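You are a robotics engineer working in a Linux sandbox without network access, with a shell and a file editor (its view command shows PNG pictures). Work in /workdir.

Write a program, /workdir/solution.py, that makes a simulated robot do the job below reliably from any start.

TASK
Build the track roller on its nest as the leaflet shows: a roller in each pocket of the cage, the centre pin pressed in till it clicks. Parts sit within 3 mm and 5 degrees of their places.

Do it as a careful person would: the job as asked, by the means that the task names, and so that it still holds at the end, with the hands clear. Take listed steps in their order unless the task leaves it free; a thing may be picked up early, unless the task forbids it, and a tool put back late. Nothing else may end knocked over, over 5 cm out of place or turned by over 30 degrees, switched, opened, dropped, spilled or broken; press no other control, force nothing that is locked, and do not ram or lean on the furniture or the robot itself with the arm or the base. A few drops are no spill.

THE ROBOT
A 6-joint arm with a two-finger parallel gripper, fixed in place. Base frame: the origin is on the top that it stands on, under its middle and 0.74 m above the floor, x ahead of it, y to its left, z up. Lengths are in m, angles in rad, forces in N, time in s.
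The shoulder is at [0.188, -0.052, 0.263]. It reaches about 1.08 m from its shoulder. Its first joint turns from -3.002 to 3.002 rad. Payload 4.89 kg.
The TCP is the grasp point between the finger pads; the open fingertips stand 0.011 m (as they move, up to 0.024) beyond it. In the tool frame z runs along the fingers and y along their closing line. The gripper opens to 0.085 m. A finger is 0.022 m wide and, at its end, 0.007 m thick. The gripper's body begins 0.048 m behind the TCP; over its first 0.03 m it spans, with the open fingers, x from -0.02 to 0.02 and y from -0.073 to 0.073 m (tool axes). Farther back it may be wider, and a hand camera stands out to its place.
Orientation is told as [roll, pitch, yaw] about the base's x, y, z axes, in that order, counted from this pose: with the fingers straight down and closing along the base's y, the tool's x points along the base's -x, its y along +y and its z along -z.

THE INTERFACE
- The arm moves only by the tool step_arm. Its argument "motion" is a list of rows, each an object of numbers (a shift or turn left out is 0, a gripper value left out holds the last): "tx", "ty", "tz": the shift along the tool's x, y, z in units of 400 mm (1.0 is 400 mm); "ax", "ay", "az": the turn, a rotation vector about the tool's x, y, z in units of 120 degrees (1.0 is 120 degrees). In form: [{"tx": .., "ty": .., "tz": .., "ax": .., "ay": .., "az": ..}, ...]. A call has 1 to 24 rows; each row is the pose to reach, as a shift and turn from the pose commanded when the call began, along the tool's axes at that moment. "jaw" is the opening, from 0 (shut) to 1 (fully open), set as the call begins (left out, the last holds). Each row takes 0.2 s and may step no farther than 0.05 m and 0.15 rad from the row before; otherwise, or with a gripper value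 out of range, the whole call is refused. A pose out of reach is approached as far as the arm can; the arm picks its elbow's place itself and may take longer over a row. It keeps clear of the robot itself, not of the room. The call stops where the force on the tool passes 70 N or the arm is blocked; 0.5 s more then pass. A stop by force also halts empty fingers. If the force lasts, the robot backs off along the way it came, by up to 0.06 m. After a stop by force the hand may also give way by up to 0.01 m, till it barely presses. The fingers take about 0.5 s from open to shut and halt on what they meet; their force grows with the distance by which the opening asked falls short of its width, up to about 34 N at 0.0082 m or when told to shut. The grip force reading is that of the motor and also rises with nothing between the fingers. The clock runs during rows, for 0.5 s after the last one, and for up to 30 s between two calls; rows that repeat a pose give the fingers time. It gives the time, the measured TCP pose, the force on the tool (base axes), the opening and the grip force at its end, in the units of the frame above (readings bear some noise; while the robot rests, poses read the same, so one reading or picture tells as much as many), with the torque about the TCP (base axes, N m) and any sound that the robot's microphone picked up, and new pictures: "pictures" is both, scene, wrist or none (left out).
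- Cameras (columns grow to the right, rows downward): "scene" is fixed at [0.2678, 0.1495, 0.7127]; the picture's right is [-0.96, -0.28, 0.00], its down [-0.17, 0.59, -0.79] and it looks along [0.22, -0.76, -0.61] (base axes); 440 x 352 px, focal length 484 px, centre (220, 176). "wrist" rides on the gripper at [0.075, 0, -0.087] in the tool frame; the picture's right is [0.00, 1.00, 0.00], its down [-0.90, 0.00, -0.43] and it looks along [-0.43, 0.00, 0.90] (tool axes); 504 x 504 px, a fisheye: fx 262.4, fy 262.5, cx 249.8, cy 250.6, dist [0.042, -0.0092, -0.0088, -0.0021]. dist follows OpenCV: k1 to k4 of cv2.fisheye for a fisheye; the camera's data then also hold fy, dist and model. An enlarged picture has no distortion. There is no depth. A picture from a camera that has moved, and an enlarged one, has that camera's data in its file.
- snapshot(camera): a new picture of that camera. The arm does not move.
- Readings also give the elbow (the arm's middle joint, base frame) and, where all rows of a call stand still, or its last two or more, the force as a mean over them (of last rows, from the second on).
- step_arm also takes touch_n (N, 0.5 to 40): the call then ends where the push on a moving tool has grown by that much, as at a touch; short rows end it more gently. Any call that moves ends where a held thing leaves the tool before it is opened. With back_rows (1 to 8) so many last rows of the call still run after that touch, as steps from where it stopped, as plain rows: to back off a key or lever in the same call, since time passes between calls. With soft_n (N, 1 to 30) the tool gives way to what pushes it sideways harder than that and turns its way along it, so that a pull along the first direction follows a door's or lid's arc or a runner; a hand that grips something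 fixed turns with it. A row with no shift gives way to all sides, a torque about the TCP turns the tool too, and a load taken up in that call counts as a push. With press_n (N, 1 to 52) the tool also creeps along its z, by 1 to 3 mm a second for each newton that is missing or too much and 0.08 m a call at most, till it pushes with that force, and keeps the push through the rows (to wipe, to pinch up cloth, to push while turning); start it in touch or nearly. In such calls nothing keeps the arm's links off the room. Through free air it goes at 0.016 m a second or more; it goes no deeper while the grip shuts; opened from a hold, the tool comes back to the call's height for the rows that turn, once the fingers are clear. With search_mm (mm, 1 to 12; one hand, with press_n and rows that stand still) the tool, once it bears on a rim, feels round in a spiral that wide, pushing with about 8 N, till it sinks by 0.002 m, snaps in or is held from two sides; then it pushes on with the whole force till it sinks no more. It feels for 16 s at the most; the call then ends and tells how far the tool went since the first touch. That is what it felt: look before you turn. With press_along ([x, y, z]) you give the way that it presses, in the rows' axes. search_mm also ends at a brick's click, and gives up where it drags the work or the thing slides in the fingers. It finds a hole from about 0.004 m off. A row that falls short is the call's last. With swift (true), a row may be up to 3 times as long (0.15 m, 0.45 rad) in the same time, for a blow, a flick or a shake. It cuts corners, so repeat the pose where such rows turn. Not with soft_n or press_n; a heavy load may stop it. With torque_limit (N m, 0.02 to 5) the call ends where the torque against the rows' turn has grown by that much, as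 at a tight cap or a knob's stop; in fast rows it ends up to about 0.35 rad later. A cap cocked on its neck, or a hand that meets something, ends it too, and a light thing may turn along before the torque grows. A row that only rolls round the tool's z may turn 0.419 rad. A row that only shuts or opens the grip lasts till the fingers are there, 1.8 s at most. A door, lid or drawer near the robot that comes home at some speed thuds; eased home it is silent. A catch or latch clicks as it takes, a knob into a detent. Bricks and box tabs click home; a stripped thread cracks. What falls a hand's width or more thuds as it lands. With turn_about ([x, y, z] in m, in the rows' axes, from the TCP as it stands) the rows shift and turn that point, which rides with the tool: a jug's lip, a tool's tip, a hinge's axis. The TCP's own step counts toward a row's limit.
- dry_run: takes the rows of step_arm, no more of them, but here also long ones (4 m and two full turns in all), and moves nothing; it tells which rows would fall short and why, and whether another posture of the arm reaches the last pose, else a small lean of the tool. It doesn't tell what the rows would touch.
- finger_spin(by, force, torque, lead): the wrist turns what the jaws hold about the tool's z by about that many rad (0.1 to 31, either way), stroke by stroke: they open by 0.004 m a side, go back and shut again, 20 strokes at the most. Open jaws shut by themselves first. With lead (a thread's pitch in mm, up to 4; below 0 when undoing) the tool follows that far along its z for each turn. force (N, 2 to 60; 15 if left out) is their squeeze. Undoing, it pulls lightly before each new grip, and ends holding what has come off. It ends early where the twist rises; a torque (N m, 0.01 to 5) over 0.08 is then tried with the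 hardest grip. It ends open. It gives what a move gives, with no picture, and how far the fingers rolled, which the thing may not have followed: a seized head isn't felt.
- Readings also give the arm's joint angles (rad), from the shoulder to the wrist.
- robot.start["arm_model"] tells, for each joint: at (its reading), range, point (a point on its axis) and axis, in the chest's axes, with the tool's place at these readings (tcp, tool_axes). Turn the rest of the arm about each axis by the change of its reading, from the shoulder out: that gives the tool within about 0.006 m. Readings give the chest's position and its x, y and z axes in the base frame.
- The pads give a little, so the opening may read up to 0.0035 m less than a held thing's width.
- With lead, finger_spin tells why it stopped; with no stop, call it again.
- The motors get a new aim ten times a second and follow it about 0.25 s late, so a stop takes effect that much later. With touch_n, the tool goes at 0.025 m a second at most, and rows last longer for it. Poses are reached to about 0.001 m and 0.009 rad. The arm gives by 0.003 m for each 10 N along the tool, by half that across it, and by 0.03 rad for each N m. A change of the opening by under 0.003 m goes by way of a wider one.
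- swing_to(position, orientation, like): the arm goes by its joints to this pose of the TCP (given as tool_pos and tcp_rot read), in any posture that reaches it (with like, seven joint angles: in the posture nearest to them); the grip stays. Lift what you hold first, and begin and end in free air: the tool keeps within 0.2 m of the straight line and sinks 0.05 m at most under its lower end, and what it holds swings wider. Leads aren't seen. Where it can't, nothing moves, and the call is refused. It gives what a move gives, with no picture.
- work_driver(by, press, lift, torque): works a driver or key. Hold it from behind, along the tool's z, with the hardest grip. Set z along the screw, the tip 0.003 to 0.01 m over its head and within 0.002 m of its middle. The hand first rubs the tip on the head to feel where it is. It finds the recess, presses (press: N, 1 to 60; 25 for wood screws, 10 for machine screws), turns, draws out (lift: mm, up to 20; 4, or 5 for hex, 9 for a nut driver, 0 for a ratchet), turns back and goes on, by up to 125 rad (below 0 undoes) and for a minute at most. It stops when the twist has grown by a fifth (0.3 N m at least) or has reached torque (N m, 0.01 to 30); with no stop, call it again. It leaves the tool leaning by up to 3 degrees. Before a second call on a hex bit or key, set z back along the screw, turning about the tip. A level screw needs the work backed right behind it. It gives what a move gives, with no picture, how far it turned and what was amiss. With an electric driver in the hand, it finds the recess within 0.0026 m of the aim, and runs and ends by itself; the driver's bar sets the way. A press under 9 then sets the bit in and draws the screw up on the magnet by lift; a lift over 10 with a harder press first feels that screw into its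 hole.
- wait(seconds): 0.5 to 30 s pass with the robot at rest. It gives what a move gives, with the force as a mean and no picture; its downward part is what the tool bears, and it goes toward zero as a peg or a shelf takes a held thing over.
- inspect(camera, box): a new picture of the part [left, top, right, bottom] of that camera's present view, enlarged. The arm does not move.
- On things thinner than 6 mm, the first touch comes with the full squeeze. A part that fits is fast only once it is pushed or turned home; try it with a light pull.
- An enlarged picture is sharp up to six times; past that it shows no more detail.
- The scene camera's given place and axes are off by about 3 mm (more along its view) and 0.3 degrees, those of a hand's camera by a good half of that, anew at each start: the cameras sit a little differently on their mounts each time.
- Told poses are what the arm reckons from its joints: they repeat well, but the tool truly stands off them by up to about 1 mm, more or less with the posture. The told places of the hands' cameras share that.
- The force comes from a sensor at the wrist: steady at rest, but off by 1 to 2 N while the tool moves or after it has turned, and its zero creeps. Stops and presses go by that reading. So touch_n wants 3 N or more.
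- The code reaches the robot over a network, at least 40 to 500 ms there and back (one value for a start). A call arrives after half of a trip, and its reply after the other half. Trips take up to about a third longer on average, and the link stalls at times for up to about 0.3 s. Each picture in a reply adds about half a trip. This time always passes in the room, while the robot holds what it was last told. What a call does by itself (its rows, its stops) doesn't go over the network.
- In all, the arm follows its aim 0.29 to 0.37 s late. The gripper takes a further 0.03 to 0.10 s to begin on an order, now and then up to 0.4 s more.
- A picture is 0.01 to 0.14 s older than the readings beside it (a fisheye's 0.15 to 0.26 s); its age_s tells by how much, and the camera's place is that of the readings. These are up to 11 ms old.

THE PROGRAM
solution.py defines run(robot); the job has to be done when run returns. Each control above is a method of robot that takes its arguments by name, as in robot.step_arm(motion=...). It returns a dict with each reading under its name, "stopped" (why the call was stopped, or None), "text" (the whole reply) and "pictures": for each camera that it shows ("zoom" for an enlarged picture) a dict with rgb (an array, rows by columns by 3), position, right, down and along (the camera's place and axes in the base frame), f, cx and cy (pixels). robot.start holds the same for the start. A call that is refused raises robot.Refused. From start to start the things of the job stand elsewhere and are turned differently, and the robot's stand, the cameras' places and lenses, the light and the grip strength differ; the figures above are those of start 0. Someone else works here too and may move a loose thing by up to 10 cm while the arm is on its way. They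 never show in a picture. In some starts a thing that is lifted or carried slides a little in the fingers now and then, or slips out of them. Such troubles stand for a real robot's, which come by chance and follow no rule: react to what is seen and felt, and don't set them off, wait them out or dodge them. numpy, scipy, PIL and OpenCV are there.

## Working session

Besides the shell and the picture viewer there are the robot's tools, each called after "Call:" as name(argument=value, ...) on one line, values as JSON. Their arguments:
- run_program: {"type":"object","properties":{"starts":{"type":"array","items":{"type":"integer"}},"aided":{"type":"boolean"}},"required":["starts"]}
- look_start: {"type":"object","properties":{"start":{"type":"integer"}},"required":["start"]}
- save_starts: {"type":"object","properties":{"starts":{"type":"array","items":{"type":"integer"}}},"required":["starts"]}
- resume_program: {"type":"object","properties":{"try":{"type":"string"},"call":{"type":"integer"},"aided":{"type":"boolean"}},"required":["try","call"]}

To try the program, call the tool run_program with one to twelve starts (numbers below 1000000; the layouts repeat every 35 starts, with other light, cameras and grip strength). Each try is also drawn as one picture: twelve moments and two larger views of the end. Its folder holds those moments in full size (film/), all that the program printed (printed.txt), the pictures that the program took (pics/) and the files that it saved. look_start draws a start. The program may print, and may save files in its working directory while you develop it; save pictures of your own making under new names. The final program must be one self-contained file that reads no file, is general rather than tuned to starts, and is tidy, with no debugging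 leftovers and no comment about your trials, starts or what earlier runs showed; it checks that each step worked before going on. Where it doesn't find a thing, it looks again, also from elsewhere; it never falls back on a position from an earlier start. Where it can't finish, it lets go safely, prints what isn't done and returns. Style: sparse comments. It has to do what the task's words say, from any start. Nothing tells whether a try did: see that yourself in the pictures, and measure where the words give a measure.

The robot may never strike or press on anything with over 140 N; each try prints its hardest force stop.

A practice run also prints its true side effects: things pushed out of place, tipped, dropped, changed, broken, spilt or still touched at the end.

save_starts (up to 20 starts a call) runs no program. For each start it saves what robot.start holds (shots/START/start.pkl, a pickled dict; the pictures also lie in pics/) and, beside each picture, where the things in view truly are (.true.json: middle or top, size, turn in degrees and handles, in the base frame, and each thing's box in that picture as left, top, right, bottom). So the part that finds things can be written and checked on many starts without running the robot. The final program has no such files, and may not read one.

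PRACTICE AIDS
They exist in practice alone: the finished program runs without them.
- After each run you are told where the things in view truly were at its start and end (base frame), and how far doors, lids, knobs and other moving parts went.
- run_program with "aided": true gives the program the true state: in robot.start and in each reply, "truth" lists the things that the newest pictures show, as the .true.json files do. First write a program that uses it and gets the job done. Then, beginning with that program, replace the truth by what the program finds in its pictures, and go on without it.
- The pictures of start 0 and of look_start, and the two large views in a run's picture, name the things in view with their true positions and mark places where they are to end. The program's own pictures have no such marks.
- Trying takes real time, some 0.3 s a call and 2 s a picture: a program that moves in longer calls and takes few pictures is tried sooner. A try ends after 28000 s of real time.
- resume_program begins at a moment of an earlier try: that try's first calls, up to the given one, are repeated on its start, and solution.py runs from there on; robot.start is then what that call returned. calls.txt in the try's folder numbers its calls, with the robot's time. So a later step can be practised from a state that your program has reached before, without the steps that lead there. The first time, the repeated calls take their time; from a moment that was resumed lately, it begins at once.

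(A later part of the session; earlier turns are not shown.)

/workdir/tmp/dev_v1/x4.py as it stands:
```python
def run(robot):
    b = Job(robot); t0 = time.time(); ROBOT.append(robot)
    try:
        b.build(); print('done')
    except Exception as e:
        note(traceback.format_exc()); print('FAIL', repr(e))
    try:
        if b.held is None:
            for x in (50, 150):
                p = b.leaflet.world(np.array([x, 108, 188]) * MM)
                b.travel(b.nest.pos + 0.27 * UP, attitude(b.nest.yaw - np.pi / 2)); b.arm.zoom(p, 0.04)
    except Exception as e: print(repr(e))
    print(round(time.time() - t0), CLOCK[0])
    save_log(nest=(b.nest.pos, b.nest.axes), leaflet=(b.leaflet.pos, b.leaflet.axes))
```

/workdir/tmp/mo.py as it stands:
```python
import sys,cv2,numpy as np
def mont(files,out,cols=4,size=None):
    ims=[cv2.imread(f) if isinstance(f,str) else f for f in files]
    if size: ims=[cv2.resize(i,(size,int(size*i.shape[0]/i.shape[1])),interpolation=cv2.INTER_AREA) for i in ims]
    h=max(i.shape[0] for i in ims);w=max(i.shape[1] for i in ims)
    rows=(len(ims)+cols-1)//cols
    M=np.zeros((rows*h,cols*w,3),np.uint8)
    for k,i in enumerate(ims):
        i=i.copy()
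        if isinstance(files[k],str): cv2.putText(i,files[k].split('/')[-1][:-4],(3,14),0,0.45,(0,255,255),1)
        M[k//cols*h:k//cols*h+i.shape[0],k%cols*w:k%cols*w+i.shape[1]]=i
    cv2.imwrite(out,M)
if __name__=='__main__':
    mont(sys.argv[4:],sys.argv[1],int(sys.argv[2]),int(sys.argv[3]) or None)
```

```bash
cd /workdir && cat dev/b_arm.py dev/hook.py dev/x4.py
```

```text
# ---------------------------------------------------------------- the arm

class Kinematics:
    """Elbow-up, wrist-down solutions, with link lengths read from the arm's model."""
    LOW = np.array([-2.9, -1.5, 0.25, -1.0, 0.5, -2.93])
    HIGH = np.array([2.9, 1.9, 2.75, 4.6, 2.65, 2.93])

    def __init__(self, start):
        model = start["arm_model"]
        point, axis, tcp = np.array(model["point"]), np.array(model["axis"]), np.array(model["tcp"])
        self.shoulder = point[0] + start["chest position"]
        self.upper = norm(np.cross(point[3] - point[1], axis[1]))
        self.fore = norm(np.cross(point[4] - point[3], axis[1]))
        self.side = (point[5] - point[0]) @ axis[1]
        self.wrist = (point[5] - point[6]) @ axis[5]
        self.hand = (tcp - point[5]) @ axis[6]

    def joints(self, pos, axes):
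        """The six joint angles for a tool pose, or None if it is out of reach."""
        z = axes[:, 2]
        wrist = pos - self.hand * z - self.shoulder
        if norm(wrist[:2]) < 1.3 * self.side:
            return None
        swing = bearing(wrist) - np.arcsin(self.side / norm(wrist[:2]))
        out, left = heading(swing), heading(swing + np.pi / 2)
        link = unit(np.cross(z, left))
        r, h = (wrist - self.wrist * link) @ out, wrist[2] - self.wrist * link[2]
        bend = (r * r + h * h - self.upper ** 2 - self.fore ** 2) / (2 * self.upper * self.fore)
        if abs(bend) > 1:
            return None
        elbow = np.arccos(bend)
        lift = np.arctan2(r, h) - np.arctan2(self.fore * np.sin(elbow), self.upper + self.fore * bend)
        return np.array([swing, lift, elbow, lift + elbow + np.arctan2(link[2], link @ out),
                         np.arccos(z @ left), np.arctan2(link @ axes[:, 1], -link @ axes[:, 0])])

    def reaches(self, pos, axes):
        q = self.joints(pos, axes)
        return q is not None and (q > self.LOW).all() and (q < self.HIGH).all()

    def chain(self, q):
        """The elbow, the forearm's end, the wrist's two joints, and the tool's pose."""
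        out, left = heading(q[0]), heading(q[0] + np.pi / 2)
        elbow = self.shoulder + self.upper * (np.sin(q[1]) * out + np.cos(q[1]) * UP)
        end = elbow + self.fore * (np.sin(q[1] + q[2]) * out + np.cos(q[1] + q[2]) * UP)
        link = np.cos(q[3] - q[1] - q[2]) * out + np.sin(q[3] - q[1] - q[2]) * UP
        z = np.sin(q[4]) * np.cross(left, link) + np.cos(q[4]) * left
        axes = np.array([-link, np.cross(link, z), z]).T @ rot_z(q[5])
        first = end + self.side * left
        second = first + self.wrist * link
        return elbow, end, first, second, second + self.hand * z, axes

    def spheres(self, pos, axes, opening):
        """Centres and radii of balls that cover the hand, its camera, the wrist and the forearm."""
        half, tip = opening / 2, tip_length(opening)
        finger = [(x, half + y, tip - z, 0) for x in (-0.011, 0, 0.011) for y in (0, 0.008) for z in (0, 0.018, 0.036)]
        finger += [(x, half + 0.014, tip - z, 0) for x in (-0.007, 0, 0.007) for z in (0.002, 0.02)]
        finger += [(0, half + 0.014, tip - 0.048, 0.017), (0, 0.4 * half + 0.036, tip - 0.068, 0.021),
                   (0, 0.055, -0.075, 0.021)]
        body = [(0, 0, -0.09, 0.042), (0, 0, -0.14, 0.045), (0, 0, -0.19, 0.045), (0.08, 0, -0.1, 0.03),
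                (0.05, 0, -0.125, 0.025)]
        balls = np.vstack([finger, np.multiply(finger, [1, -1, 1, 1]), body])
        elbow, end, first, second = self.chain(self.joints(pos, axes))[:4]
        links = np.vstack([a + np.outer(np.linspace(low, 1, n), b - a) for a, b, low, n in
                           ((elbow, end, 0.3, 8), (end, first, -0.2, 5), (first, second, -0.3, 4))])
        return np.vstack([balls[:, :3] @ axes.T + pos, links]), np.r_[balls[:, 3], np.full(len(links), 0.047)]


class Arm:
    """Moves the tool to poses in the base frame and takes pictures."""

    def __init__(self, robot):
        self.robot, self.model = robot, Kinematics(robot.start)
        self.held, self.grip, self.clicked = None, 0.0, False
        self.read(robot.start)
        self.aim, self.aim_axes = self.pos, self.axes
        self.lens = robot.start["pictures"].get("wrist") or robot.snapshot(camera="wrist")["pictures"]["wrist"]
        view = View(self.lens)
        self.camera, self.camera_axes = (view.pos - self.pos) @ self.axes, self.axes.T @ view.axes

    def read(self, reply):
        self.pos = np.array(reply["tool_pos"])
        self.axes = Rotation.from_euler("xyz", reply["tcp_rot"]).as_matrix() @ FINGERS_DOWN
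        self.opening, self.stopped = reply["opening"], reply["stopped"] or ""
        self.clicked |= bool(re.search("heard:.*(click|snap)", reply["text"]))

    def follow(self, poses, **options):
        """Runs one row for each pose; tells whether the robot stopped short."""
        for first in range(0, len(poses), 24):
            rows, batch = [], poses[first:first + 24]
            for pos, axes in batch:
                turn = Rotation.from_matrix(self.aim_axes.T @ axes).as_rotvec() / (TURN / 3)
                values = np.r_[(pos - self.aim) @ self.aim_axes / 0.4, turn].tolist()
                rows.append(dict(zip(("tx", "ty", "tz", "ax", "ay", "az"), values)))
            self.read(self.robot.step_arm(motion=rows, **options))
            way = unit(batch[-1][0] - self.aim)
            self.aim, self.aim_axes = batch[-1]
            if self.stopped:
                self.aim = self.aim + way * ((self.pos - self.aim) @ way)
            if norm(self.pos - self.aim) > 2.5 * MM or norm(self.axes - self.aim_axes) > 0.03:
                self.aim, self.aim_axes = self.pos, self.axes
            if self.held and ("left the tool" in self.stopped or self.opening < 0.3 * self.grip):
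                name, self.held = self.held.shape.name, None
                raise Mishap(f"the {name} slipped out")
            if self.stopped:
                return True
        return False

    def line(self, pos, axes=None, stride=0.02):
        axes = self.aim_axes if axes is None else axes
        turn = Rotation.from_matrix(axes @ self.aim_axes.T).as_rotvec()
        n = int(max(norm(pos - self.aim) / stride, norm(turn) / 0.12)) + 1
        return [(self.aim + s * (pos - self.aim), rot(s * turn) @ self.aim_axes) for s in np.arange(1, n + 1) / n]

    def move(self, pos, axes=None, stride=0.02, rest=0, **options):
        poses = self.line(pos, axes, stride)
        return self.follow(poses + poses[-1:] * rest, **options)

    def jaw(self, opening):
        self.move(self.aim, rest=1, jaw=float(np.clip(opening / FULL_OPENING, 0, 1)))

    def feel(self, z, stride=MM, force=5):
        """Goes straight down to height z or to a touch; tells whether it touched."""
        return self.move(at_height(self.aim, z), stride=stride, touch_n=force)

    def settle(self, pos, axes, point):
        """Comes in afresh till a point of the tool stands true, as the joints stick on small corrections."""
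        bias = np.zeros(3)
        for attempt in range(8):
            path = np.array([[3, 0, 5], [3, 0, 5], [1.5, 0, 4], [0, 0, 3], [0, 0, 1.5], [0, 0, 0]]) * MM
            self.follow([(pos + bias + step, axes) for step in path])
            error = at_height(self.pos + self.axes @ point - pos - axes @ point, 0)
            if norm(error) < (0.2 + 0.03 * attempt) * MM:
                break
            bias -= error * (0.5 if attempt else 0.9)
        note("settle", attempt, error * 1e3, bias * 1e3)

    def hold(self, part):
        """Notes how a part sits in the fingers."""
        self.held = Thing(part.shape, (part.pos - self.pos) @ self.axes, self.axes.T @ part.axes, part.quality)
        self.grip = self.opening

    def load(self, pos, axes):
        """The held part as it stands with the tool at this pose."""
        return Thing(self.held.shape, pos + axes @ self.held.pos, axes @ self.held.axes, self.held.quality)

    def rise(self, height):
        self.move(self.aim + height * UP, stride=0.006)

    def rise_clear(self):
        self.rise(max(0.025, SAFE_HEIGHT + tip_length(0) - self.aim[2]))

    def release(self):
        self.held = None
        self.jaw(self.opening + 0.009)
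        self.rise_clear()

    def route(self, pos, axes, height, stride=0.04):
        """Rows that rise to `height`, swing over by the joints and come down; None if out of reach."""
        ends = [(at_height(p, max(p[2], height)), a) for p, a in ((self.aim, self.aim_axes), (pos, axes))]
        start, goal = (self.model.joints(*end) for end in ends)
        if start is None or goal is None:
            return None
        fine = [self.model.chain(start + s * (goal - start))[4:] for s in np.linspace(0, 1, 13)]
        n = int(12 * max(max(norm(a[0] - b[0]) / stride, norm(a[1] - b[1]) / 0.19) for a, b in zip(fine, fine[1:]))) + 1
        poses = [self.model.chain(start + s * (goal - start))[4:] for s in np.r_[(np.arange(n) + 0.5) / n, 1]]
        rise, fall = (np.linspace(a, b, int(np.ceil(norm(a - b) / 0.025)) + 1)[1:]
                      for a, b in ((self.aim, ends[0][0]), (ends[1][0], pos)))
        return [(p, self.aim_axes) for p in rise] + poses + [(p, axes) for p in fall]

    def camera_pose(self):
        return self.pos + self.axes @ self.camera, self.axes @ self.camera_axes

    def view(self, picture):
        return View(picture, self.camera_pose(), Thing(hand_shape(self.opening), self.pos, self.axes))

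    def look(self):
        return self.view(self.robot.snapshot(camera="wrist")["pictures"]["wrist"])

    def zoom(self, point, radius):
        """An enlarged picture of what lies within `radius` of a point."""
        lens = View(self.lens, self.camera_pose())
        x, y, z = (point - lens.pos) @ lens.axes
        spread = np.array([-1, 1]) * max(0.15, np.arctan(radius / norm([x, y, z])))
        across, down = (np.tan(np.clip(np.arctan2(s, z) + spread, -1, 1)) for s in (x, y))
        corners = lens.project(np.stack(np.meshgrid(across, down, [1.0]), -1)[:, :, 0] @ lens.axes.T + lens.pos)
        low = np.clip([corners[:, 0, 0].max(), corners[0, :, 1].max()], 0, lens.size - 40)
        high = np.clip([corners[:, 1, 0].min(), corners[1, :, 1].min()], low + 40, lens.size)
        reply = self.robot.inspect(camera="wrist", box=np.r_[low, high].astype(int).tolist())
        return self.view(reply["pictures"]["zoom"])


import pickle, time, inspect, traceback
np.set_printoptions(precision=4, suppress=True, linewidth=200, legacy='1.25')
LOG, NOTES, CLOCK = [], [], [0]
_view, _read = Arm.view, Arm.read
def _logged_view(self, picture):
    v = _view(self, picture)
    p = dict(picture); p['rgb'] = cv2.imencode('.png', picture['rgb'])[1]
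    LOG.append(dict(pic=p, pose=self.camera_pose(), pos=self.pos, axes=self.axes, opening=self.opening, tag='/'.join(f.function for f in inspect.stack(0)[2:5])))
    return v
def _logged_read(self, reply):
    _read(self, reply); CLOCK[0] = reply['clock']
    if reply['stopped'] and 'as much as was asked' not in reply['stopped']: note('STOP', reply['stopped'], self.pos, self.opening)
    for l in reply['text'].splitlines():
        if 'sound' in l.lower() or 'heard' in l.lower(): note('SOUND', l)
Arm.view, Arm.read = _logged_view, _logged_read
def _fmt(a):
    if isinstance(a, np.ndarray): return '[' + ' '.join('%.3g' % x if abs(x) < 1 and abs(a).max() < 1.1 and 0 else '%.3f' % x for x in a.ravel()) + ']'
    return '%.4f' % a if isinstance(a, float) else str(a)
def note(*a):
    NOTES.append('%.0f p%d ' % (CLOCK[0], len(LOG) - 1) + ' '.join(_fmt(x) for x in a))
def save_log(**extra):
    pickle.dump((LOG, extra), open('log.pkl', 'wb')); open('notes.txt', 'w').write('\n'.join(NOTES) + '\n')
ROBOT = []
def tell(name):
    r = ROBOT[0].snapshot(camera='wrist')
    T = r.get('truth') or []
    T = T.get('things', T) if isinstance(T, dict) else T
    c = np.array(r['pictures']['wrist']['position'])
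    T = sorted((t for t in T if t['name'].endswith(name)), key=lambda t: norm(c - t['centre']))
    note('TRUTH', [{k: v for k, v in t.items() if k not in ('box', 'name')} for t in T[:2]])
def run(robot):
    b = Job(robot); t0 = time.time(); ROBOT.append(robot)
    try:
        b.build(); print('done', b.arm.clicked)
    except Exception as e:
        note(traceback.format_exc()); print('FAIL', repr(e))
    try: b.withdraw(); b.arm.look()
    except Exception as e: print(repr(e))
    print(round(time.time() - t0), round(time.process_time()), [n.split(' ', 3)[0] + ' ' + n.split(' ', 3)[3] for n in NOTES if 'MISHAP' in n][:8])
    save_log(nest=(b.nest.pos, b.nest.axes), leaflet=(b.leaflet.pos, b.leaflet.axes))
```

```bash
cd /workdir && cat dev/c_bench.py
```

```text
# ---------------------------------------------------------------- the bench

RESTING_TILTS = {ROLLER: (0, 1.0, np.pi / 2), PIN: (0, 1.15, 1.43, 1.7), INNER: (0, 0.35, 0.7, np.pi / 2)}


class Bench:
    """Knows where things stand and takes the hand between them."""

    def __init__(self, robot):
        self.robot, self.arm = robot, Arm(robot)
        self.nest = self.leaflet = self.bench_colour = self.ground = None
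        self.level = 0.0
        self.loose, self.built, self.phantoms = [], [], []

    def things(self, but=None):
        return [t for t in [self.nest] + self.built + self.loose if t is not but]

    def missing(self):
        known = [thing.shape for thing in self.things()]
        return [shape for shape in dict.fromkeys(PARTS) if known.count(shape) < PARTS.count(shape)]

    def room(self, centres, radii, but=None):
        """The smallest gap between these balls and anything that stands on or behind the bench."""
        wall = self.nest.local(self.leaflet.pos)[1] + 0.19
        gap = min(0.03, (self.leaflet.distance(centres) - radii).min() - 0.008,
                  (wall - self.nest.local(centres)[:, 1] - radii).min())
        for thing in self.things(but):
            near = norm(centres - thing.middle, axis=1) - radii < thing.shape.radius + thing.shape.height / 2 + gap
            if near.any():
                gap = min(gap, (thing.distance(centres[near]) - radii[near]).min())
        return gap

    def clearance(self, pos, axes, opening, but=None):
        if not self.arm.model.reaches(pos, axes):
            return -1.0
        centres, radii = self.arm.model.spheres(pos, axes, opening)
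        over = centres[:, 2] - radii - self.level
        return min(self.room(centres, radii, but), over[radii > 0].min()) if over.min() > MM else -1.0

    def effort(self, pos, axes):
        """How far the joints have to turn to reach a pose."""
        model = self.arm.model
        return np.abs(model.joints(pos, axes) - model.joints(self.arm.aim, self.arm.aim_axes)).max()

    def travel(self, pos, axes, stride=0.04, **options):
        """Goes to a pose by the lowest route that is clear."""
        arm, best = self.arm, (-np.inf, None)
        opening = max(arm.opening, options.get("jaw", 0) * FULL_OPENING)

        def gap(p, a):
            centres, radii = arm.model.spheres(p, a, opening)
            load = arm.load(p, a).surface[::4] if arm.held else [p + a[:, 2] * tip_length(0)]
            centres, radii = np.vstack([centres, load]), np.r_[radii, np.zeros(len(load))]
            return min(self.room(centres, radii), (centres[:, 2] - radii).min() - self.level - PIN.height)

        for height in min(pos[2], arm.aim[2]) + np.r_[np.arange(0, 0.12, 0.01), np.arange(0.12, 0.4, 0.04)]:
            poses = arm.route(pos, axes, height, stride)
            if poses is None:
                break
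            worst = min(gap(p, a) for p, a in poses if p[2] > height - 1e-4 or min(apart(p, pos), apart(p, arm.aim)) > 1e-4)
            if worst > best[0] + MM:
                best = worst, poses
            if worst > 0.0065:
                break
        if best[0] < 0.002:
            raise GiveUp("there is no clear way for the arm")
        if arm.follow(best[1] + [(pos, axes)], **options):
            arm.rise(0.02)
            raise Mishap("the arm was stopped on its way")

    def spots(self, spacing):
        """Places among the parts, where the bench is sure to be, and how far each is from the nearest thing."""
        line = np.arange(-0.45, 0.45, spacing)
        spots = self.nest.world(np.stack(np.meshgrid(line, line, [0.0]), -1).reshape(-1, 3))
        spots = spots[self.ground.find_simplex(spots[:, :2]) >= 0]
        return spots, np.min([t.distance(spots + 5 * MM * UP) for t in self.things() + [self.leaflet]], 0)

    def carry(self, pos, axes):
        """Takes the held part slowly to a pose, over bare bench as far as one bend allows."""
        arm, margin = self.arm, self.arm.held.shape.radius + 0.008
        bends = np.vstack([(arm.aim + pos) / 2, self.spots(0.025)[0]])
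        cost = np.r_[0, np.full(len(bends) - 1, 0.03)]
        for end in (arm.aim, pos):
            path = np.linspace(end, bends, 24)[1:].reshape(-1, 3) * [1, 1, 0] + (self.level + 5 * MM) * UP
            hazard = 1 + 4 * np.any([t.distance(path) < margin for t in self.things()], 0)
            hazard += 10 * (apart(path, self.nest.pos) < OUTER.radius + margin)
            cost += hazard.reshape(23, -1).mean(0) * apart(bends, end)
        bend = at_height(bends[cost.argmin()], pos[2])
        halfway = arm.model.chain((arm.model.joints(pos, axes) + arm.model.joints(arm.aim, arm.aim_axes)) / 2)[5]
        if cost.argmin() and self.clearance(bend, halfway, arm.opening) > 0.008:
            self.travel(bend, halfway, 0.02)
        self.travel(pos, axes, 0.02)

    def vantage(self, point, distance, yaw=None):
        """A clear pose from which the camera looks at a point as steeply as it can."""
        arm, options = self.arm, []
        for lean, angle in sorted(product(np.arange(0, 0.9, 0.2), np.arange(-0.2, 0.7, 0.2)),
                                  key=lambda slant: abs(slant[1] - slant[0]) + 0.7 * slant[0]):
            for turn in wrap(np.arange(24) * TURN / 24):
                axes = attitude(turn + (bearing(arm.aim_axes[:, 0]) if yaw is None else yaw), lean)
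                pos = point - distance * axes @ [-np.sin(angle), 0, np.cos(angle)] - axes @ arm.camera
                pos[2] = max(pos[2], self.level + SAFE_HEIGHT + tip_length(0))
                if arm.model.reaches(pos + 0.02 * UP, axes) and arm.model.reaches(pos, axes):
                    options.append((self.effort(pos, axes) if yaw is None else abs(turn), pos, axes))
            for _, pos, axes in sorted(options, key=lambda option: option[0]):
                if self.clearance(pos, axes, FULL_OPENING) > 0.008:
                    return pos, axes
            options.clear()
        return None

    def view_from_above(self, point, radius, yaw=None):
        pose = self.vantage(point, max(0.15, 1.85 * radius), yaw)
        if pose is None:
            return None
        self.travel(*pose, jaw=1.0)
        return self.arm.zoom(point, radius)

    def on_bench(self, view, thing):
        """Whether the ground round a thing has about the colour of this bench."""
        around = thing.pos + (thing.shape.radius + 0.006) * heading(np.arange(24) * TURN / 24)
        red, _, blue = np.log(view.colour(around) + 12) - np.log(self.bench_colour + 12)
        return abs(blue - red) < 0.4

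    def rest(self, view, thing, but=None):
        """Moves a thing along the line of sight till it lies on the bench or on what stands there."""
        ray = (view.pos - thing.middle) / (view.pos - thing.middle)[2]
        points, lift = thing.surface, self.level - thing.surface[:, 2].min()
        while self.room(points + lift * ray, np.zeros(len(points)), but) < -0.5 * MM and lift < 0.08:
            lift += MM
        return thing.moved(lift * ray)

    def refit(self, view, thing, but=None):
        """Fits a thing that may lie aslant."""
        for span in (3 * MM, 1.5 * MM, MM):
            thing = refine(view, self.rest(view, thing, but), span, turns=thing.axes.T[:2])
        if thing.tilt < min(0.3, 2.5 * MM / thing.shape.radius):
            thing = Thing(thing.shape, thing.middle - thing.shape.height / 2 * UP, rot_z(thing.yaw))
        return refine(view, self.rest(view, thing, but))

    def observe(self, view, centre, span):
        """Brings the map of loose things up to date around a point."""
        found = []
        for thing in self.loose:
            if apart(thing.middle, centre) < span and view.shows(thing):
                plain = thing.tilt < 0.01 and thing.pos[2] < self.level + MM
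                thing = refine(view, thing, 2 * MM) if plain else self.refit(view, thing, thing)
            if thing.quality > 0.5:
                found.append(thing)
        for shape in [*dict.fromkeys(PARTS), RACK, BLOCK]:
            turns = np.arange(6) * shape.period / 6 if shape is CAGE else (0.0,)
            for guess in scan(view, Thing(shape, at_height(centre, self.level), self.nest.axes), span, turns):
                thing = refine(view, guess, 1.5 * MM)
                if thing.quality > 0.6 and view.shows(thing) and self.on_bench(view, thing):
                    found.append(thing)
        self.loose = []
        for thing in sorted(found, key=lambda t: -t.evidence):
            if self.plausible(thing):
                self.loose.append(thing)

    def plausible(self, thing):
        tried = sum(t.shape is thing.shape and apart(t.middle, thing.middle) < 6 * MM for t in self.phantoms)
        return tried < 2 and not any(thing.overlaps(other) for other in self.things() + [self.leaflet])

    def spot_fallen(self, view, shape, centre, span):
        """Looks among the unexplained edges for a part that lies on its side, aslant or on something else."""
        view.ignore(self.things())
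        stack = max(thing.surface[:, 2].max() for thing in [self.nest] + self.built)
        places = [(at_height(centre, self.level + 5 * MM), span), (at_height(self.nest.pos, stack - 5 * MM), 0.035)]
        size, guesses = np.hypot(shape.radius, shape.height / 2), []
        for (place, reach), tilt in product(places, RESTING_TILTS.get(shape, (0, 0.2, 0.4, 0.6))):
            for way in np.linspace(0, TURN, int(28 * np.sin(tilt)) + 1, endpoint=False):
                for spin in np.arange(4) * TURN / 32 if shape is CAGE else (0.0,):
                    guess = Thing(shape, place, rot(heading(way) * tilt) @ rot_z(spin))
                    guess = guess.moved(place - at_height(guess.middle, guess.surface[:, 2].min()))
                    guesses.append(search(view, guess, reach, MM + size / 22))
        fits = [self.refit(view, guess) for guess in sorted(guesses, key=lambda t: -t.quality)[:30]]
        fits = [t for t in fits if t.quality > 0.5 and view.shows(t) and self.on_bench(view, t) and self.plausible(t)]
        self.loose += sorted(fits, key=lambda t: t.evidence)[-1:]
        note("fallen", shape.name, *[x for t in sorted(fits, key=lambda t: -t.evidence)[:2] for x in (t.middle, t.tilt, t.quality)])

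    def look_around(self, point, radius, yaw=None):
        view = self.view_from_above(point, radius, yaw)
        if view:
            self.observe(view, point, radius)
        return view

    def survey(self):
        for x, y in ((-0.24, -0.12), (0, -0.12), (0.26, -0.12), (0.26, 0.08), (0, 0.08), (-0.24, 0.08)):
            self.look_around(self.nest.world(np.array([x, y, 0])), 0.17)
        corners = self.nest.surface[::10]
        self.ground = Delaunay(np.vstack([corners] + [thing.pos for thing in self.things()])[:, :2])
        note(" ".join("%s %.2f" % (t.shape.name[:3], t.quality) for t in self.loose))

    def seek(self, hint):
        """Looks for what is missing, first near the hint and then ever farther from it."""
        grid = np.stack(np.meshgrid(np.arange(-0.42, 0.43, 0.14), np.arange(-0.2, 0.3, 0.14), [0.0]), -1)
        grid = self.nest.world(grid.reshape(-1, 3))
        hint = at_height(hint, self.level)
        for point, radius in [(hint, 0.13)] + [(p, 0.11) for p in grid[np.argsort(apart(grid, hint))]]:
            view = self.look_around(point, radius)
            for shape in self.missing() if view else ():
                self.spot_fallen(view, shape, point, radius)
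            if not self.missing():
                return
        raise GiveUp("cannot find the " + " or the ".join(shape.name for shape in self.missing()))

    def find_nest(self):
        arm = self.arm
        for attempt in range(3):
            scene = View(self.robot.snapshot(camera="scene")["pictures"]["scene"])
            for hint in nest_hints(scene if attempt != 1 else arm.look()):
                out = at_height(hint - arm.model.shoulder, 0)
                pos = at_height(arm.model.shoulder + unit(out) * np.clip(norm(out) - 0.05, 0.4, 0.7), 0.33)
                arm.follow(arm.route(pos, attitude(bearing(-out)), 0.36), jaw=1.0)
                arm.move(arm.aim)
                nest = locate(arm.zoom(hint, 0.11), Thing(NEST, at_height(hint, 0)), 0.035)
                if nest.quality > 0.45:
                    return nest
        raise GiveUp("the nest is not in sight")

    def find_leaflet(self):
        """Finds the leaflet behind either long side of the nest and turns the nest's y toward it."""
        views = [self.arm.look(), View(self.robot.snapshot(camera="scene")["pictures"]["scene"])]
        found = []
        for nest in (self.nest, self.nest.moved(turn=rot_z(np.pi))):
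            guess = Thing(LEAFLET, nest.world(np.array([0, 0.2, 0])), nest.axes)
            for view in views:
                leaflet = search(view, guess, 0.16, 0.008, np.arange(-0.44, 0.45, 0.04))
                leaflet = search(view, leaflet, 0.012, 0.003, np.arange(-0.03, 0.031, 0.01))
                found.append((sum(search(v, leaflet, 0.008, 0.004).quality for v in views), leaflet, nest))
        _, self.leaflet, self.nest = max(found, key=lambda f: f[0])

    def measure_nest(self):
        """Calibrates the hand camera on the nest from all sides, and the heights by a touch."""
        arm, views, nests = self.arm, [], []
        home = bearing(arm.model.shoulder - self.nest.pos) - 0.2
        for turn, height in ((0, 0.17), (-2.2, 0.085), (-0.7, 0.085), (0.7, 0.085), (2.2, 0.085)):
            axes = attitude(home + turn)
            self.travel(self.nest.pos + height * UP - 0.01 * axes[:, 0], axes)
            views.append(arm.zoom(self.nest.middle, 0.065))
            nests.append(refine(views[-1], locate(views[-1], self.nest, 0.01, False), 3 * MM, SPACE))
        mount, self.nest, misfit = calibrate(views, nests)
        arm.camera, arm.camera_axes = arm.camera + arm.camera_axes @ mount[:3], arm.camera_axes @ rot(mount[3:])
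        around = self.nest.pos + 0.06 * heading(np.arange(60) * TURN / 60)
        self.bench_colour = views[0].colour(around[~self.nest.hides(around, views[0].pos, 2 * MM)])
        note("calibration", arm.camera * 1e3, self.nest.pos, misfit, [round(n.quality, 2) for n in nests])
        self.travel(self.nest.pos + (NEST.height + tip_length(0) + 0.012) * UP, attitude(home + 1), jaw=0.0)
        if not arm.feel(arm.aim[2] - 0.022):
            raise GiveUp("the nest is not where it was seen")
        rise = arm.pos[2] - tip_length(0) - NEST.height - self.nest.pos[2]
        note("rise", rise)
        self.nest = self.nest.moved(rise * UP)
        self.level = self.nest.pos[2]
        arm.camera[2] -= rise
        arm.move(arm.aim + 0.03 * UP)
```

```bash
cd /workdir && cat dev/d_job.py
```

```text
# ---------------------------------------------------------------- the job

PAD = 11 * MM
TIP_GAP = 2 * MM
SPARE_OPENING = 8 * MM
LEAN_BACK, LEAN_OUT = -0.6, 0.96
GRIP_DEPTH = {ROLLER: 9 * MM, INNER: 7 * MM, OUTER: 14 * MM, PIN: 8 * MM}


def standing_lean(axis):
    """The lean of the tool that stands a part up, given the part's axis in the tool frame."""
    return np.arctan2(axis[0], -axis[2])


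class Job(Bench):
    """Handles the parts and builds them up on the nest."""

    def __init__(self, robot):
        super().__init__(robot)
        self.offered, self.hint = None, None

    def best_grasp(self, part, options):
        """The cheapest of these (cost, pos, axes) at which the hand has room."""
        model, best = self.arm.model, (np.inf, None)
        for cost, pos, axes in sorted(options, key=lambda option: option[0]):
            farther = pos + 0.012 * unit(pos - model.shoulder)
            if cost < best[0] and model.reaches(farther, axes) and model.reaches(pos + 0.08 * UP, axes):
                gap = self.clearance(pos, axes, np.ptp(part.surface @ axes[:, 1]) + SPARE_OPENING, but=part)
                if gap > MM:
                    cost += 0.04 * self.effort(pos, axes) + 40 * max(0.012 - gap, 0)
                    best = min(best, (cost, (pos, axes)), key=lambda option: option[0])
        return best[1]

    def straight_grasp(self, part, depth=8 * MM, offset=0.0):
        """Fingers down on the top `depth` of a standing part, which is to sit `offset` off the pads' middle."""
        if part.tilt > 0.01:
            return None
        tips = part.pos + max(part.shape.height - depth, TIP_GAP) * UP
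        yaws = part.yaw + (np.arange(8) + 0.5) * TURN / 8 if part.shape is CAGE else np.arange(36) * TURN / 36
        point = np.array([offset, 0, tip_length(2 * part.shape.radius)])
        return self.best_grasp(part, [(0.0, tips - axes @ point, axes) for axes in map(attitude, yaws)])

    def leaning_grasp(self, part):
        """A grasp on a far, hemmed-in or fallen part from which it can be stood up elsewhere."""
        shape, options = part.shape, []
        if part.tilt > 0.01:
            yaws = bearing(part.axes[:, 2]) + np.array([0, np.pi])
        else:
            yaws = part.yaw + np.arange(0, TURN, TURN / 16 if shape is CAGE else TURN / 32)
        ends = [part]
        if shape in (ROLLER, INNER) and part.tilt > 1.2:
            ends.append(part.moved(turn=rot(part.axes[:, 0] * np.pi)))
        for end, yaw, lean in product(ends, yaws, np.arange(-0.72, 1.15, 0.08)):
            axes = attitude(yaw, lean)
            final = standing_lean(end.axes[:, 2] @ axes)
            between_posts = shape is CAGE and abs(wrap(yaw - part.yaw, CAGE.period)) < 0.2
            for x in np.array([-8, -6, -3, 0, 3, 6, 8]) * MM if LEAN_BACK < final < LEAN_OUT else ():
                rise = max(shape.height - 10 * MM, TIP_GAP + PAD * abs(np.sin(final)) + x * np.sin(final))
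                cost = abs(lean) + abs(final) + 100 * (rise - shape.height + 10 * MM) + 10 * abs(x) + 0.5 * between_posts
                if shape.height - rise > 4 * MM:
                    options.append((cost, end.world(rise * UP) - axes @ [x, 0, tip_length(2 * shape.radius)], axes))
        return self.best_grasp(part, options)

    def shifting_grasp(self, part):
        """Any grasp on a lying part, to lay it where there is room to stand it up."""
        options = []
        for turn, lean in product(np.arange(32) * TURN / 32, np.arange(0, 1.15, 0.08)) if part.tilt > 0.8 else ():
            axes = attitude(bearing(part.axes[:, 2]) + turn, lean)
            x = -8 * MM * min(1, 2 * lean)
            tips = at_height(part.middle, part.surface[:, 2].min() + TIP_GAP + (PAD + x) * np.sin(lean))
            cost = lean + 2 * np.sin(2 * turn) ** 2 + 0.3 * abs(np.sin(turn))
            options.append((cost, tips - axes @ [x, 0, tip_length(0)], axes))
        return self.best_grasp(part, options)

    def find(self, part):
        """Looks closely at a part just before it is taken."""
        grasp = self.straight_grasp(part)
        self.look_around(part.middle, part.shape.radius + 0.045, grasp and bearing(grasp[1][:, 0]))
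        self.hint = part.middle
        for thing in self.loose:
            if thing.shape is part.shape and thing is not part and apart(thing.middle, part.middle) < 0.01:
                return thing
        self.loose = [thing for thing in self.loose if thing is not part]
        raise Mishap(f"the {part.shape.name} is not where it was")

    def close_up(self, part):
        return self.arm.zoom(part.middle, 1.2 * np.hypot(part.shape.radius, part.shape.height / 2))

    def take(self, part, pos, axes):
        arm, width = self.arm, np.ptp(part.surface @ axes[:, 1])
        hover = np.ptp(part.surface[:, 2]) + 0.02
        self.travel(pos + hover * UP, axes, jaw=float((width + SPARE_OPENING) / FULL_OPENING))
        if arm.feel(pos[2], 5 * MM):
            if arm.pos[2] > pos[2] + 2 * MM:
                arm.rise_clear()
                raise Mishap(f"the fingers met something beside the {part.shape.name}")
            arm.rise(2 * MM)
        arm.move(arm.aim, rest=2, jaw=0.0)
        self.loose.remove(part)
        if not 1.1 * part.shape.radius < arm.opening < width + 2 * MM:
            self.phantoms.append(part)
            arm.release()
            raise Mishap(f"the grip missed the {part.shape.name}")
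        arm.hold(part.moved(axes[:, 1] * ((arm.pos - part.middle) @ axes[:, 1])))

    def put_down(self):
        """Stands the held part on a bare spot in easy reach, or lays it so that it can be stood up from there."""
        arm, shape = self.arm, self.arm.held.shape
        lean = standing_lean(arm.held.axes[:, 2])
        stands = LEAN_BACK - 0.05 < lean < LEAN_OUT + 0.05 and abs(arm.held.axes[1, 2]) < 0.1
        lean = lean if stands else standing_lean(arm.aim_axes[2])
        spots, gaps = self.spots(0.015)
        order = np.argsort(apart(spots, arm.pos) - 5 * np.minimum(gaps - shape.radius, 0.05))
        for spot in spots[order][gaps[order] > shape.radius + 0.018]:
            out = at_height(spot - arm.model.shoulder, 0)
            if not arm.model.reaches(spot + 0.04 * unit(out) + 0.03 * UP, attitude(bearing(-out))):
                continue
            for turn in sorted(wrap(np.arange(24) * TURN / 24), key=abs):
                axes = attitude(bearing(arm.aim_axes[:, 0]) + turn, lean)
                part = arm.load(np.zeros(3), axes)
                pos = spot - at_height(part.middle, part.surface[:, 2].min())
                part = Thing(shape, spot, rot_z(part.yaw)) if stands else part.moved(pos)
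                if self.clearance(pos, axes, arm.opening + 0.012) > 0.006 and (stands or self.leaning_grasp(part)):
                    self.carry(pos + SAFE_HEIGHT * UP, axes)
                    if not arm.feel(pos[2] + 3 * MM, 5 * MM):
                        arm.feel(pos[2] - 5 * MM, 0.6 * MM, 4)
                    note("put down", stands, lean, bool(arm.stopped), (arm.pos - pos) * 1e3)
                    part.quality = 1.0
                    self.loose.append(part)
                    return arm.release()
        raise GiveUp(f"there is no room to put down the {shape.name}")

    def rearrange(self, part):
        part = self.find(part)
        grasp = self.leaning_grasp(part) or self.shifting_grasp(part)
        if grasp is None:
            raise Mishap(f"there is no way to take the {part.shape.name}")
        note("rearrange", part.shape.name, part.middle, part.tilt, part.quality, standing_lean(grasp[1][2]))
        self.take(part, *grasp)
        self.put_down()

    def fetch(self, target, depth, offset):
        """Takes a part for this target and measures it in the fingers; False if one first had to be moved."""
        arm, side = self.arm, target.pos + 4 * (target.pos - self.nest.pos)
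        parts = sorted((t for t in self.loose if t.shape is target.shape), key=lambda t: apart(t.pos, side))
        part = next((t for t in parts if self.straight_grasp(t, depth, offset)), None)
        if part is None:
            crowd = sorted((t for t in self.loose if t.shape in PARTS), key=lambda t: apart(t.pos, parts[0].pos))
            part = next((t for t in crowd[:3] if self.leaning_grasp(t) or self.shifting_grasp(t)), None)
            if part is None:
                raise GiveUp(f"the {target.shape.name} cannot be reached")
            self.rearrange(part)
            return False
        part = self.find(part)
        grasp = self.straight_grasp(part, depth, offset)
        if grasp is None:
            return False
        self.take(part, *grasp)
        part = arm.load(arm.pos, arm.axes)
        view, y = self.close_up(part), arm.axes[:, 1]
        seen = refine(view, part, 2 * MM, [y, unit(np.cross(y, part.middle - view.pos))])
        note("took", part.shape.name, arm.opening, (seen.pos - part.pos) @ arm.axes * 1e3, seen.quality)
        if seen.quality < 0.42:
            arm.release()
            raise Mishap(f"the {part.shape.name} sits badly in the fingers")
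        arm.hold(seen)
        return True

    def check_grip(self):
        """Measures the held part anew if it has slid; one that slid far has to be taken afresh."""
        arm, part = self.arm, self.arm.load(self.arm.pos, self.arm.axes)
        view = self.close_up(part)
        x, y, ray = arm.axes[:, 0], arm.axes[:, 1], unit(part.middle - view.pos)
        seen = refine(view, part, MM, turns=[y])
        note("grip", (seen.middle - part.middle) @ arm.axes * 1e3, (seen.axes[:, 2] - part.axes[:, 2]) @ x, seen.quality)
        if seen.quality > 0.8 * part.quality and norm(seen.pos - part.pos) < 0.4 * MM:
            return
        fits = [refine(view, search(view, part.moved(ray * depth, rot(y * pitch)), 0.012, MM), 2 * MM, [x, ray], [y])
                for pitch in np.arange(-0.45, 0.5, 0.15) for depth in (-3 * MM, 0, 3 * MM, 6 * MM)]
        seen = max(fits, key=lambda fit: fit.quality)
        note("SLID", (seen.middle - part.middle) @ arm.axes * 1e3, (seen.axes[:, 2] - part.axes[:, 2]) @ x, seen.quality, seen.middle)
        if seen.quality > 0.42:
            arm.hold(seen)
        if seen.quality < 0.8 * part.quality or seen.tilt > 0.03 or norm(seen.pos - part.pos) > MM:
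            raise Mishap(f"the {part.shape.name} slid in the fingers")

    def best_attitude(self, point, yaws):
        poses = [(point + 0.06 * UP, attitude(yaw)) for yaw in yaws]
        poses = [pose for pose in poses if self.clearance(*pose, 0.07) > 0.005]
        if not poses:
            raise GiveUp("there is no room for the hand over the nest")
        return min(poses, key=lambda pose: abs(self.arm.model.joints(*pose)[5]))[1]

    def insert(self, target, axes, rim, floor, slack):
        """Lowers the held part from `rim` over its seat till it is home or the fingertips are just over `floor`."""
        arm = self.arm
        self.offered, self.hint = target, None
        self.carry(target.pos - axes @ arm.held.pos + (rim + 0.008) * UP, axes)
        for nudge in (0, 0.6 * MM, -0.6 * MM):
            self.check_grip()
            pos = target.pos - axes @ arm.held.pos + nudge * axes[:, 0]
            stop = floor + MM + tip_length(arm.opening)
            arm.settle(pos + (rim + 2 * MM) * UP, axes, arm.held.pos)
            arm.feel(stop if stop > pos[2] + MM else pos[2] - 2 * MM, force=8)
            note("insert", bool(arm.stopped), (arm.load(arm.pos, arm.axes).pos - target.pos) @ axes * 1e3)
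            if arm.pos[2] < max(stop, pos[2]) + slack:
                return arm.release()
            arm.rise(pos[2] + rim + 0.008 - arm.aim[2])
        raise Mishap(f"the {target.shape.name} does not go in")

    def next_target(self):
        """The next part of the leaflet, in its place."""
        shape = PARTS[len(self.built)]
        if shape is STEPPED:
            return Thing(shape, self.nest.pos + BOSS_HEIGHT * UP)
        plate = self.built[0]
        if shape is CAGE:
            return Thing(shape, plate.pos + FLAT.height * UP, self.nest.axes)
        cage = self.built[1]
        if shape is ROLLER:
            pockets = cage.world(PITCH * MM * heading(np.arange(8) * TURN / 8) + CAGE_FLOOR * UP)
            return Thing(shape, next(p for p in pockets if all(apart(p, t.pos) > 5 * MM for t in self.built)))
        if shape is INNER:
            return Thing(shape, at_height((cage.pos + plate.pos) / 2, plate.pos[2] + STEPPED.height))
        if shape is OUTER:
            return Thing(shape, at_height(cage.pos, cage.pos[2]))
        inner = self.built[PARTS.index(INNER)]
        if shape is FLAT:
            return Thing(shape, inner.pos + INNER.height * UP)
        flat = self.built[-1]
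        return Thing(shape, at_height((flat.pos + inner.pos) / 2, flat.pos[2] + FLAT.height - SHANK))

    def fit_next(self):
        target, arm = self.next_target(), self.arm
        shape, offset, axes = target.shape, 0.0, None
        depth = GRIP_DEPTH.get(shape, 9 * MM)
        rim = floor = max(t.pos[2] + t.shape.height for t in [self.nest] + self.built)
        if shape is CAGE:
            floor = target.pos[2]
        elif shape is STEPPED:
            floor = self.level
        elif shape is ROLLER:
            # The pads are wider than the gap between two rollers: they pass one neighbour by
            # gripping off their middle, but have to stay above two.
            outward = bearing(target.pos - self.built[1].pos)
            axes = self.best_attitude(target.pos, [outward + np.pi / 2, outward - np.pi / 2])
            beside = [t for t in self.built[2:] if apart(t.pos, target.pos) < 0.02]
            rim = self.built[1].pos[2] + CAGE.height
            if len(beside) == 2:
                depth = 4.8 * MM
            else:
                floor, offset = rim, sum(4 * MM * np.sign((t.pos - target.pos) @ axes[:, 0]) for t in beside)
        if not self.fetch(target, depth, offset):
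            return
        if axes is None:
            yaw = target.yaw - bearing(attitude(0) @ arm.held.axes[:, 0])
            axes = self.best_attitude(at_height(target.pos, rim), yaw + np.arange(8) * TURN / 8)
        arm.clicked = False
        self.insert(target, axes, rim - target.pos[2], floor, SHANK / 2 if shape is PIN else 1.3 * MM)

    def push_home(self, target):
        """Presses on a part's top with the fingertips; tells how proud it still stands."""
        arm, shape = self.arm, target.shape
        opening = 2 * shape.radius - 0.01 if shape.radius > 0.02 else 0.0
        pos = target.pos + (shape.height + tip_length(opening)) * UP
        self.travel(pos + 0.025 * UP, arm.aim_axes, jaw=opening / FULL_OPENING)
        arm.feel(pos[2] - 2 * MM, 1.5 * MM, 6)
        for force in (22, 36, 52) if shape is PIN else (10,):
            arm.move(arm.aim, rest=9, press_n=force)
            arm.aim = at_height(arm.aim, arm.pos[2])
            note("press", force, arm.pos[2] - pos[2], arm.clicked)
            if arm.clicked and arm.pos[2] < pos[2] + 1.5 * MM:
                break
        proud = arm.pos[2] - pos[2]
        arm.rise_clear()
        return proud

    def confirm(self, target):
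        """Checks from two sides that the offered part is in its place, and that those before it still are."""
        arm, shape, below = self.arm, target.shape, [self.nest] + self.built
        centre = at_height(self.nest.pos, target.pos[2] + shape.height)
        axes = arm.aim_axes if apart(arm.aim, centre) < 0.03 else self.best_attitude(centre, np.arange(8) * TURN / 8)
        self.travel(at_height(target.pos, centre[2] + 0.06), axes)
        side = arm.zoom(centre, 0.04)
        top = self.view_from_above(centre, 0.04) or side
        fits = []
        for proud in (0, 4 * MM, 8 * MM, 12 * MM):
            part = refine(side, target.moved(proud * UP), 2.5 * MM, [UP], others=below)
            plan = refine(top, part, 1.5 * MM, others=below)
            part = refine(side, plan, MM, [UP], others=below)
            fits.append(((plan.quality + part.quality) / 2 - 3 * proud, part))
        quality, part = max(fits, key=lambda fit: fit[0])
        note("confirm", shape.name, (part.pos - target.pos) * 1e3, quality, wrap(part.yaw - target.yaw))
        if quality < 0.5 or apart(part.pos, target.pos) > 2 * MM:
            return
        if part.pos[2] > target.pos[2] + MM or shape is PIN and not arm.clicked:
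            if self.push_home(target) > 1.5 * MM:
                if shape is PIN:
                    raise Mishap("the centre pin does not go home")
                return
        self.built.append(Thing(shape, at_height(part.pos, target.pos[2]), part.axes))
        if shape is ROLLER:
            rollers = [refine(top, roller) for roller in self.built[2:]]
            cage = refine(top, self.built[1], others=rollers)
            note("rollers", np.array([t.quality for t in rollers]), cage.quality, (cage.pos - self.built[1].pos) * 1e3, wrap(cage.yaw - self.nest.yaw, CAGE.period))
            self.built[1:] = [cage if cage.quality > 0.5 else self.built[1]] + [t for t in rollers if t.quality > 0.5]

    def awkward(self):
        """A part that has fallen over or stands too far out for a straight grasp, and can be moved."""
        for part in self.loose:
            out = at_height(part.pos - self.arm.model.shoulder, 0)
            near = self.arm.model.reaches(part.pos + 0.015 * unit(out) + 0.02 * UP, attitude(bearing(-out)))
            if part.shape in PARTS and (part.tilt > 0.01 or not near):
                if self.leaning_grasp(part) or self.shifting_grasp(part):
                    return part
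        return None

    def advance(self):
        if self.arm.held:
            self.put_down()
        elif self.offered:
            self.confirm(self.offered)
            self.offered = None
        elif self.missing():
            self.seek(self.nest.pos if self.hint is None else self.hint)
        elif part := self.awkward():
            self.rearrange(part)
        else:
            self.fit_next()

    def build(self):
        self.nest = self.find_nest()
        self.find_leaflet()
        self.measure_nest()
        self.survey()
        trouble = "too many steps went wrong"
        for _ in range(60):
            if len(self.built) == len(PARTS):
                return
            try:
                self.advance()
            except Mishap as mishap:
                note("MISHAP", mishap)
                trouble = str(mishap)
                if "slipped" in trouble:
                    self.hint = self.arm.pos
                    self.arm.rise_clear()
        raise GiveUp(trouble)

    def withdraw(self):
        """Lets go of whatever is held, on the bench, and lifts the hand clear."""
        arm = self.arm
        with suppress(Mishap, GiveUp):
            if arm.held:
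                self.put_down()
        with suppress(Mishap):
            if arm.held:
                arm.feel(self.level, 3 * MM, 4)
                arm.release()
        arm.move(at_height(arm.aim, max(arm.aim[2], 0.22)))
```

```bash
cd /workdir && cat tmp/u.py tmp/v.py tmp/ed.py; for s in 2 30 9 16 5 25; do echo == $s; grep -E "confirm (outer|flat|inner|centre|stepped|roller cage)" runs/012_start$s/notes.txt | cut -c1-150; done
```

```text
import sys,json,glob,pickle,time; sys.path[:0]=['dev','tmp']
exec(''.join(open(f).read() for f in sorted(glob.glob('dev/[a-d]_*.py'))))
from mo import mont
np.set_printoptions(precision=4,suppress=True,linewidth=200)
def loadpic(f):
    p=json.load(open(f[:-4]+'.json')); p['rgb']=cv2.imread(f)[:,:,::-1].copy(); return p
def draw(view,things,k=1,others=(),text=None):
    im=cv2.resize(view.image[:,:,::-1].astype(np.uint8),None,fx=k,fy=k,interpolation=cv2.INTER_CUBIC)
    for t in things:
        P,_=t.outline(view,[o for o in others if o is not t])
        for u,v in (view.project(t.world(P))+.5)*k-.5: cv2.circle(im,(int(u*16),int(v*16)),14,(0,0,255),-1,cv2.LINE_AA,4)
    cv2.putText(im,text or ' '.join('%.2f'%t.quality for t in things),(3,22),0,.7,(0,255,255),2)
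    return im
def truth(i):
    T={}
    for j in (i%35,i%35+35,i%35+70):
      for c in('scene','wrist'):
        try:
          for t in json.load(open(f'shots/{j}/pics/000_{c}.true.json'))['things']:
            if 'centre' in t and 'size' in t and not any(norm(np.subtract(k[1],t['centre']))<.004 for k in T): T[(t['name'],tuple(t['centre']))]=t
        except FileNotFoundError: pass
    return list(T.values())
SH={'bearing roller':ROLLER,'centre pin':PIN,'flat side plate':FLAT,'inner ring':INNER,'outer ring':OUTER,'roller cage':CAGE,'stepped side plate':STEPPED}
def loadlog(d):
    L,ex=pickle.load(open(d+'/log.pkl','rb')); V=[]
    for l in L:
        p=dict(l['pic']); p['rgb']=cv2.imdecode(p['rgb'],1)
        v=View(p,l.get('pose'),Thing(hand_shape(l['opening']),l['pos'],l['axes'])); v.tag=l['tag']; v.l=l; V.append(v)
    return V,ex
exec(open('tmp/u.py').read())
ims=[]
for a in sys.argv[3:]:
    r,s,ks=a.split(':'); V,_=loadlog(f'runs/{r}_start{s}')
    ims+=[draw(V[int(k)],[],text=f'{s}:{k}') for k in ks.split(',')]
mont(ims,'tmp/a.png',int(sys.argv[1]),int(sys.argv[2]))
def sub(p,*pairs):
    s=open(p).read()
    for a,b in zip(pairs[::2],pairs[1::2]):
        assert s.count(a)==1,(p,a,s.count(a)); s=s.replace(a,b)
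    open(p,'w').write(s)
def cut(p,a,b,new):
    s=open(p).read(); i=s.index(a); j=s.index(b,i+1) if b else len(s); open(p,'w').write(s[:i]+new+s[j:])
A,B,C,D='dev/a_vision.py','dev/b_arm.py','dev/c_bench.py','dev/d_job.py'
== 2
119 p19 confirm stepped side plate [0.119 -0.191 0.086] 0.6355 0.0000
154 p24 confirm roller cage [-0.784 -0.149 0.376] 0.5830 -0.0046
459 p69 confirm inner ring [-0.103 -0.048 0.027] 0.7327 0.0000
480 p73 confirm outer ring [-0.775 0.236 3.900] 0.1406 0.0000
512 p79 confirm outer ring [0.186 0.394 2.953] 0.2963 0.0000
== 30
123 p19 confirm stepped side plate [0.211 0.091 -0.205] 0.7075 0.0000
155 p24 confirm roller cage [0.000 0.238 -0.193] 0.6959 -0.0071
460 p69 confirm inner ring [0.099 -0.363 0.918] 0.6364 0.0000
492 p74 confirm outer ring [-0.708 0.196 -0.208] 0.4815 0.0000
== 9
123 p18 confirm stepped side plate [0.142 0.435 0.151] 0.6846 0.0000
153 p23 confirm roller cage [-0.137 0.452 0.575] 0.7060 0.0003
457 p68 confirm inner ring [0.168 1.076 -0.159] 0.6112 0.0000
491 p73 confirm outer ring [0.397 0.609 0.414] 0.4871 0.0000
== 16
146 p19 confirm stepped side plate [0.019 -0.404 -0.355] 0.6637 0.0000
166 p23 confirm roller cage [0.979 -0.181 -1.613] 0.1472 -0.0051
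201 p28 confirm roller cage [0.230 0.156 -0.013] 0.7009 0.0003
489 p75 confirm inner ring [0.334 0.038 0.392] 0.6974 0.0000
521 p80 confirm outer ring [0.198 -0.203 -0.412] 0.6060 0.0000
550 p85 confirm flat side plate [0.228 -0.119 -0.363] 0.6161 0.0000
591 p90 confirm centre pin [0.199 -0.929 11.982] 0.5807 0.0000
== 5
85 p17 confirm stepped side plate [-0.302 -0.373 0.169] 0.5435 0.0000
115 p22 confirm roller cage [-0.276 -0.348 -0.027] 0.5491 -0.0005
672 p102 confirm inner ring [-0.381 -0.091 0.370] 0.8220 0.0000
698 p107 confirm outer ring [-0.141 -0.542 0.790] 0.5482 0.0000
725 p112 confirm flat side plate [-0.394 -0.488 0.587] 0.6209 0.0000
764 p117 confirm centre pin [0.776 -0.182 11.939] 0.5060 0.0000
== 25
85 p17 confirm stepped side plate [0.186 -0.141 0.101] 0.7207 0.0000
114 p22 confirm roller cage [-0.024 0.166 0.681] 0.7435 -0.0080
421 p69 confirm inner ring [-0.197 -0.140 0.417] 0.8227 0.0000
460 p74 confirm outer ring [0.645 -0.115 -0.508] 0.6370 0.0000
488 p79 confirm flat side plate [-0.041 0.002 0.624] 0.6723 0.0000
523 p84 confirm centre pin [0.270 -0.674 11.261] 0.5419 0.0000
```

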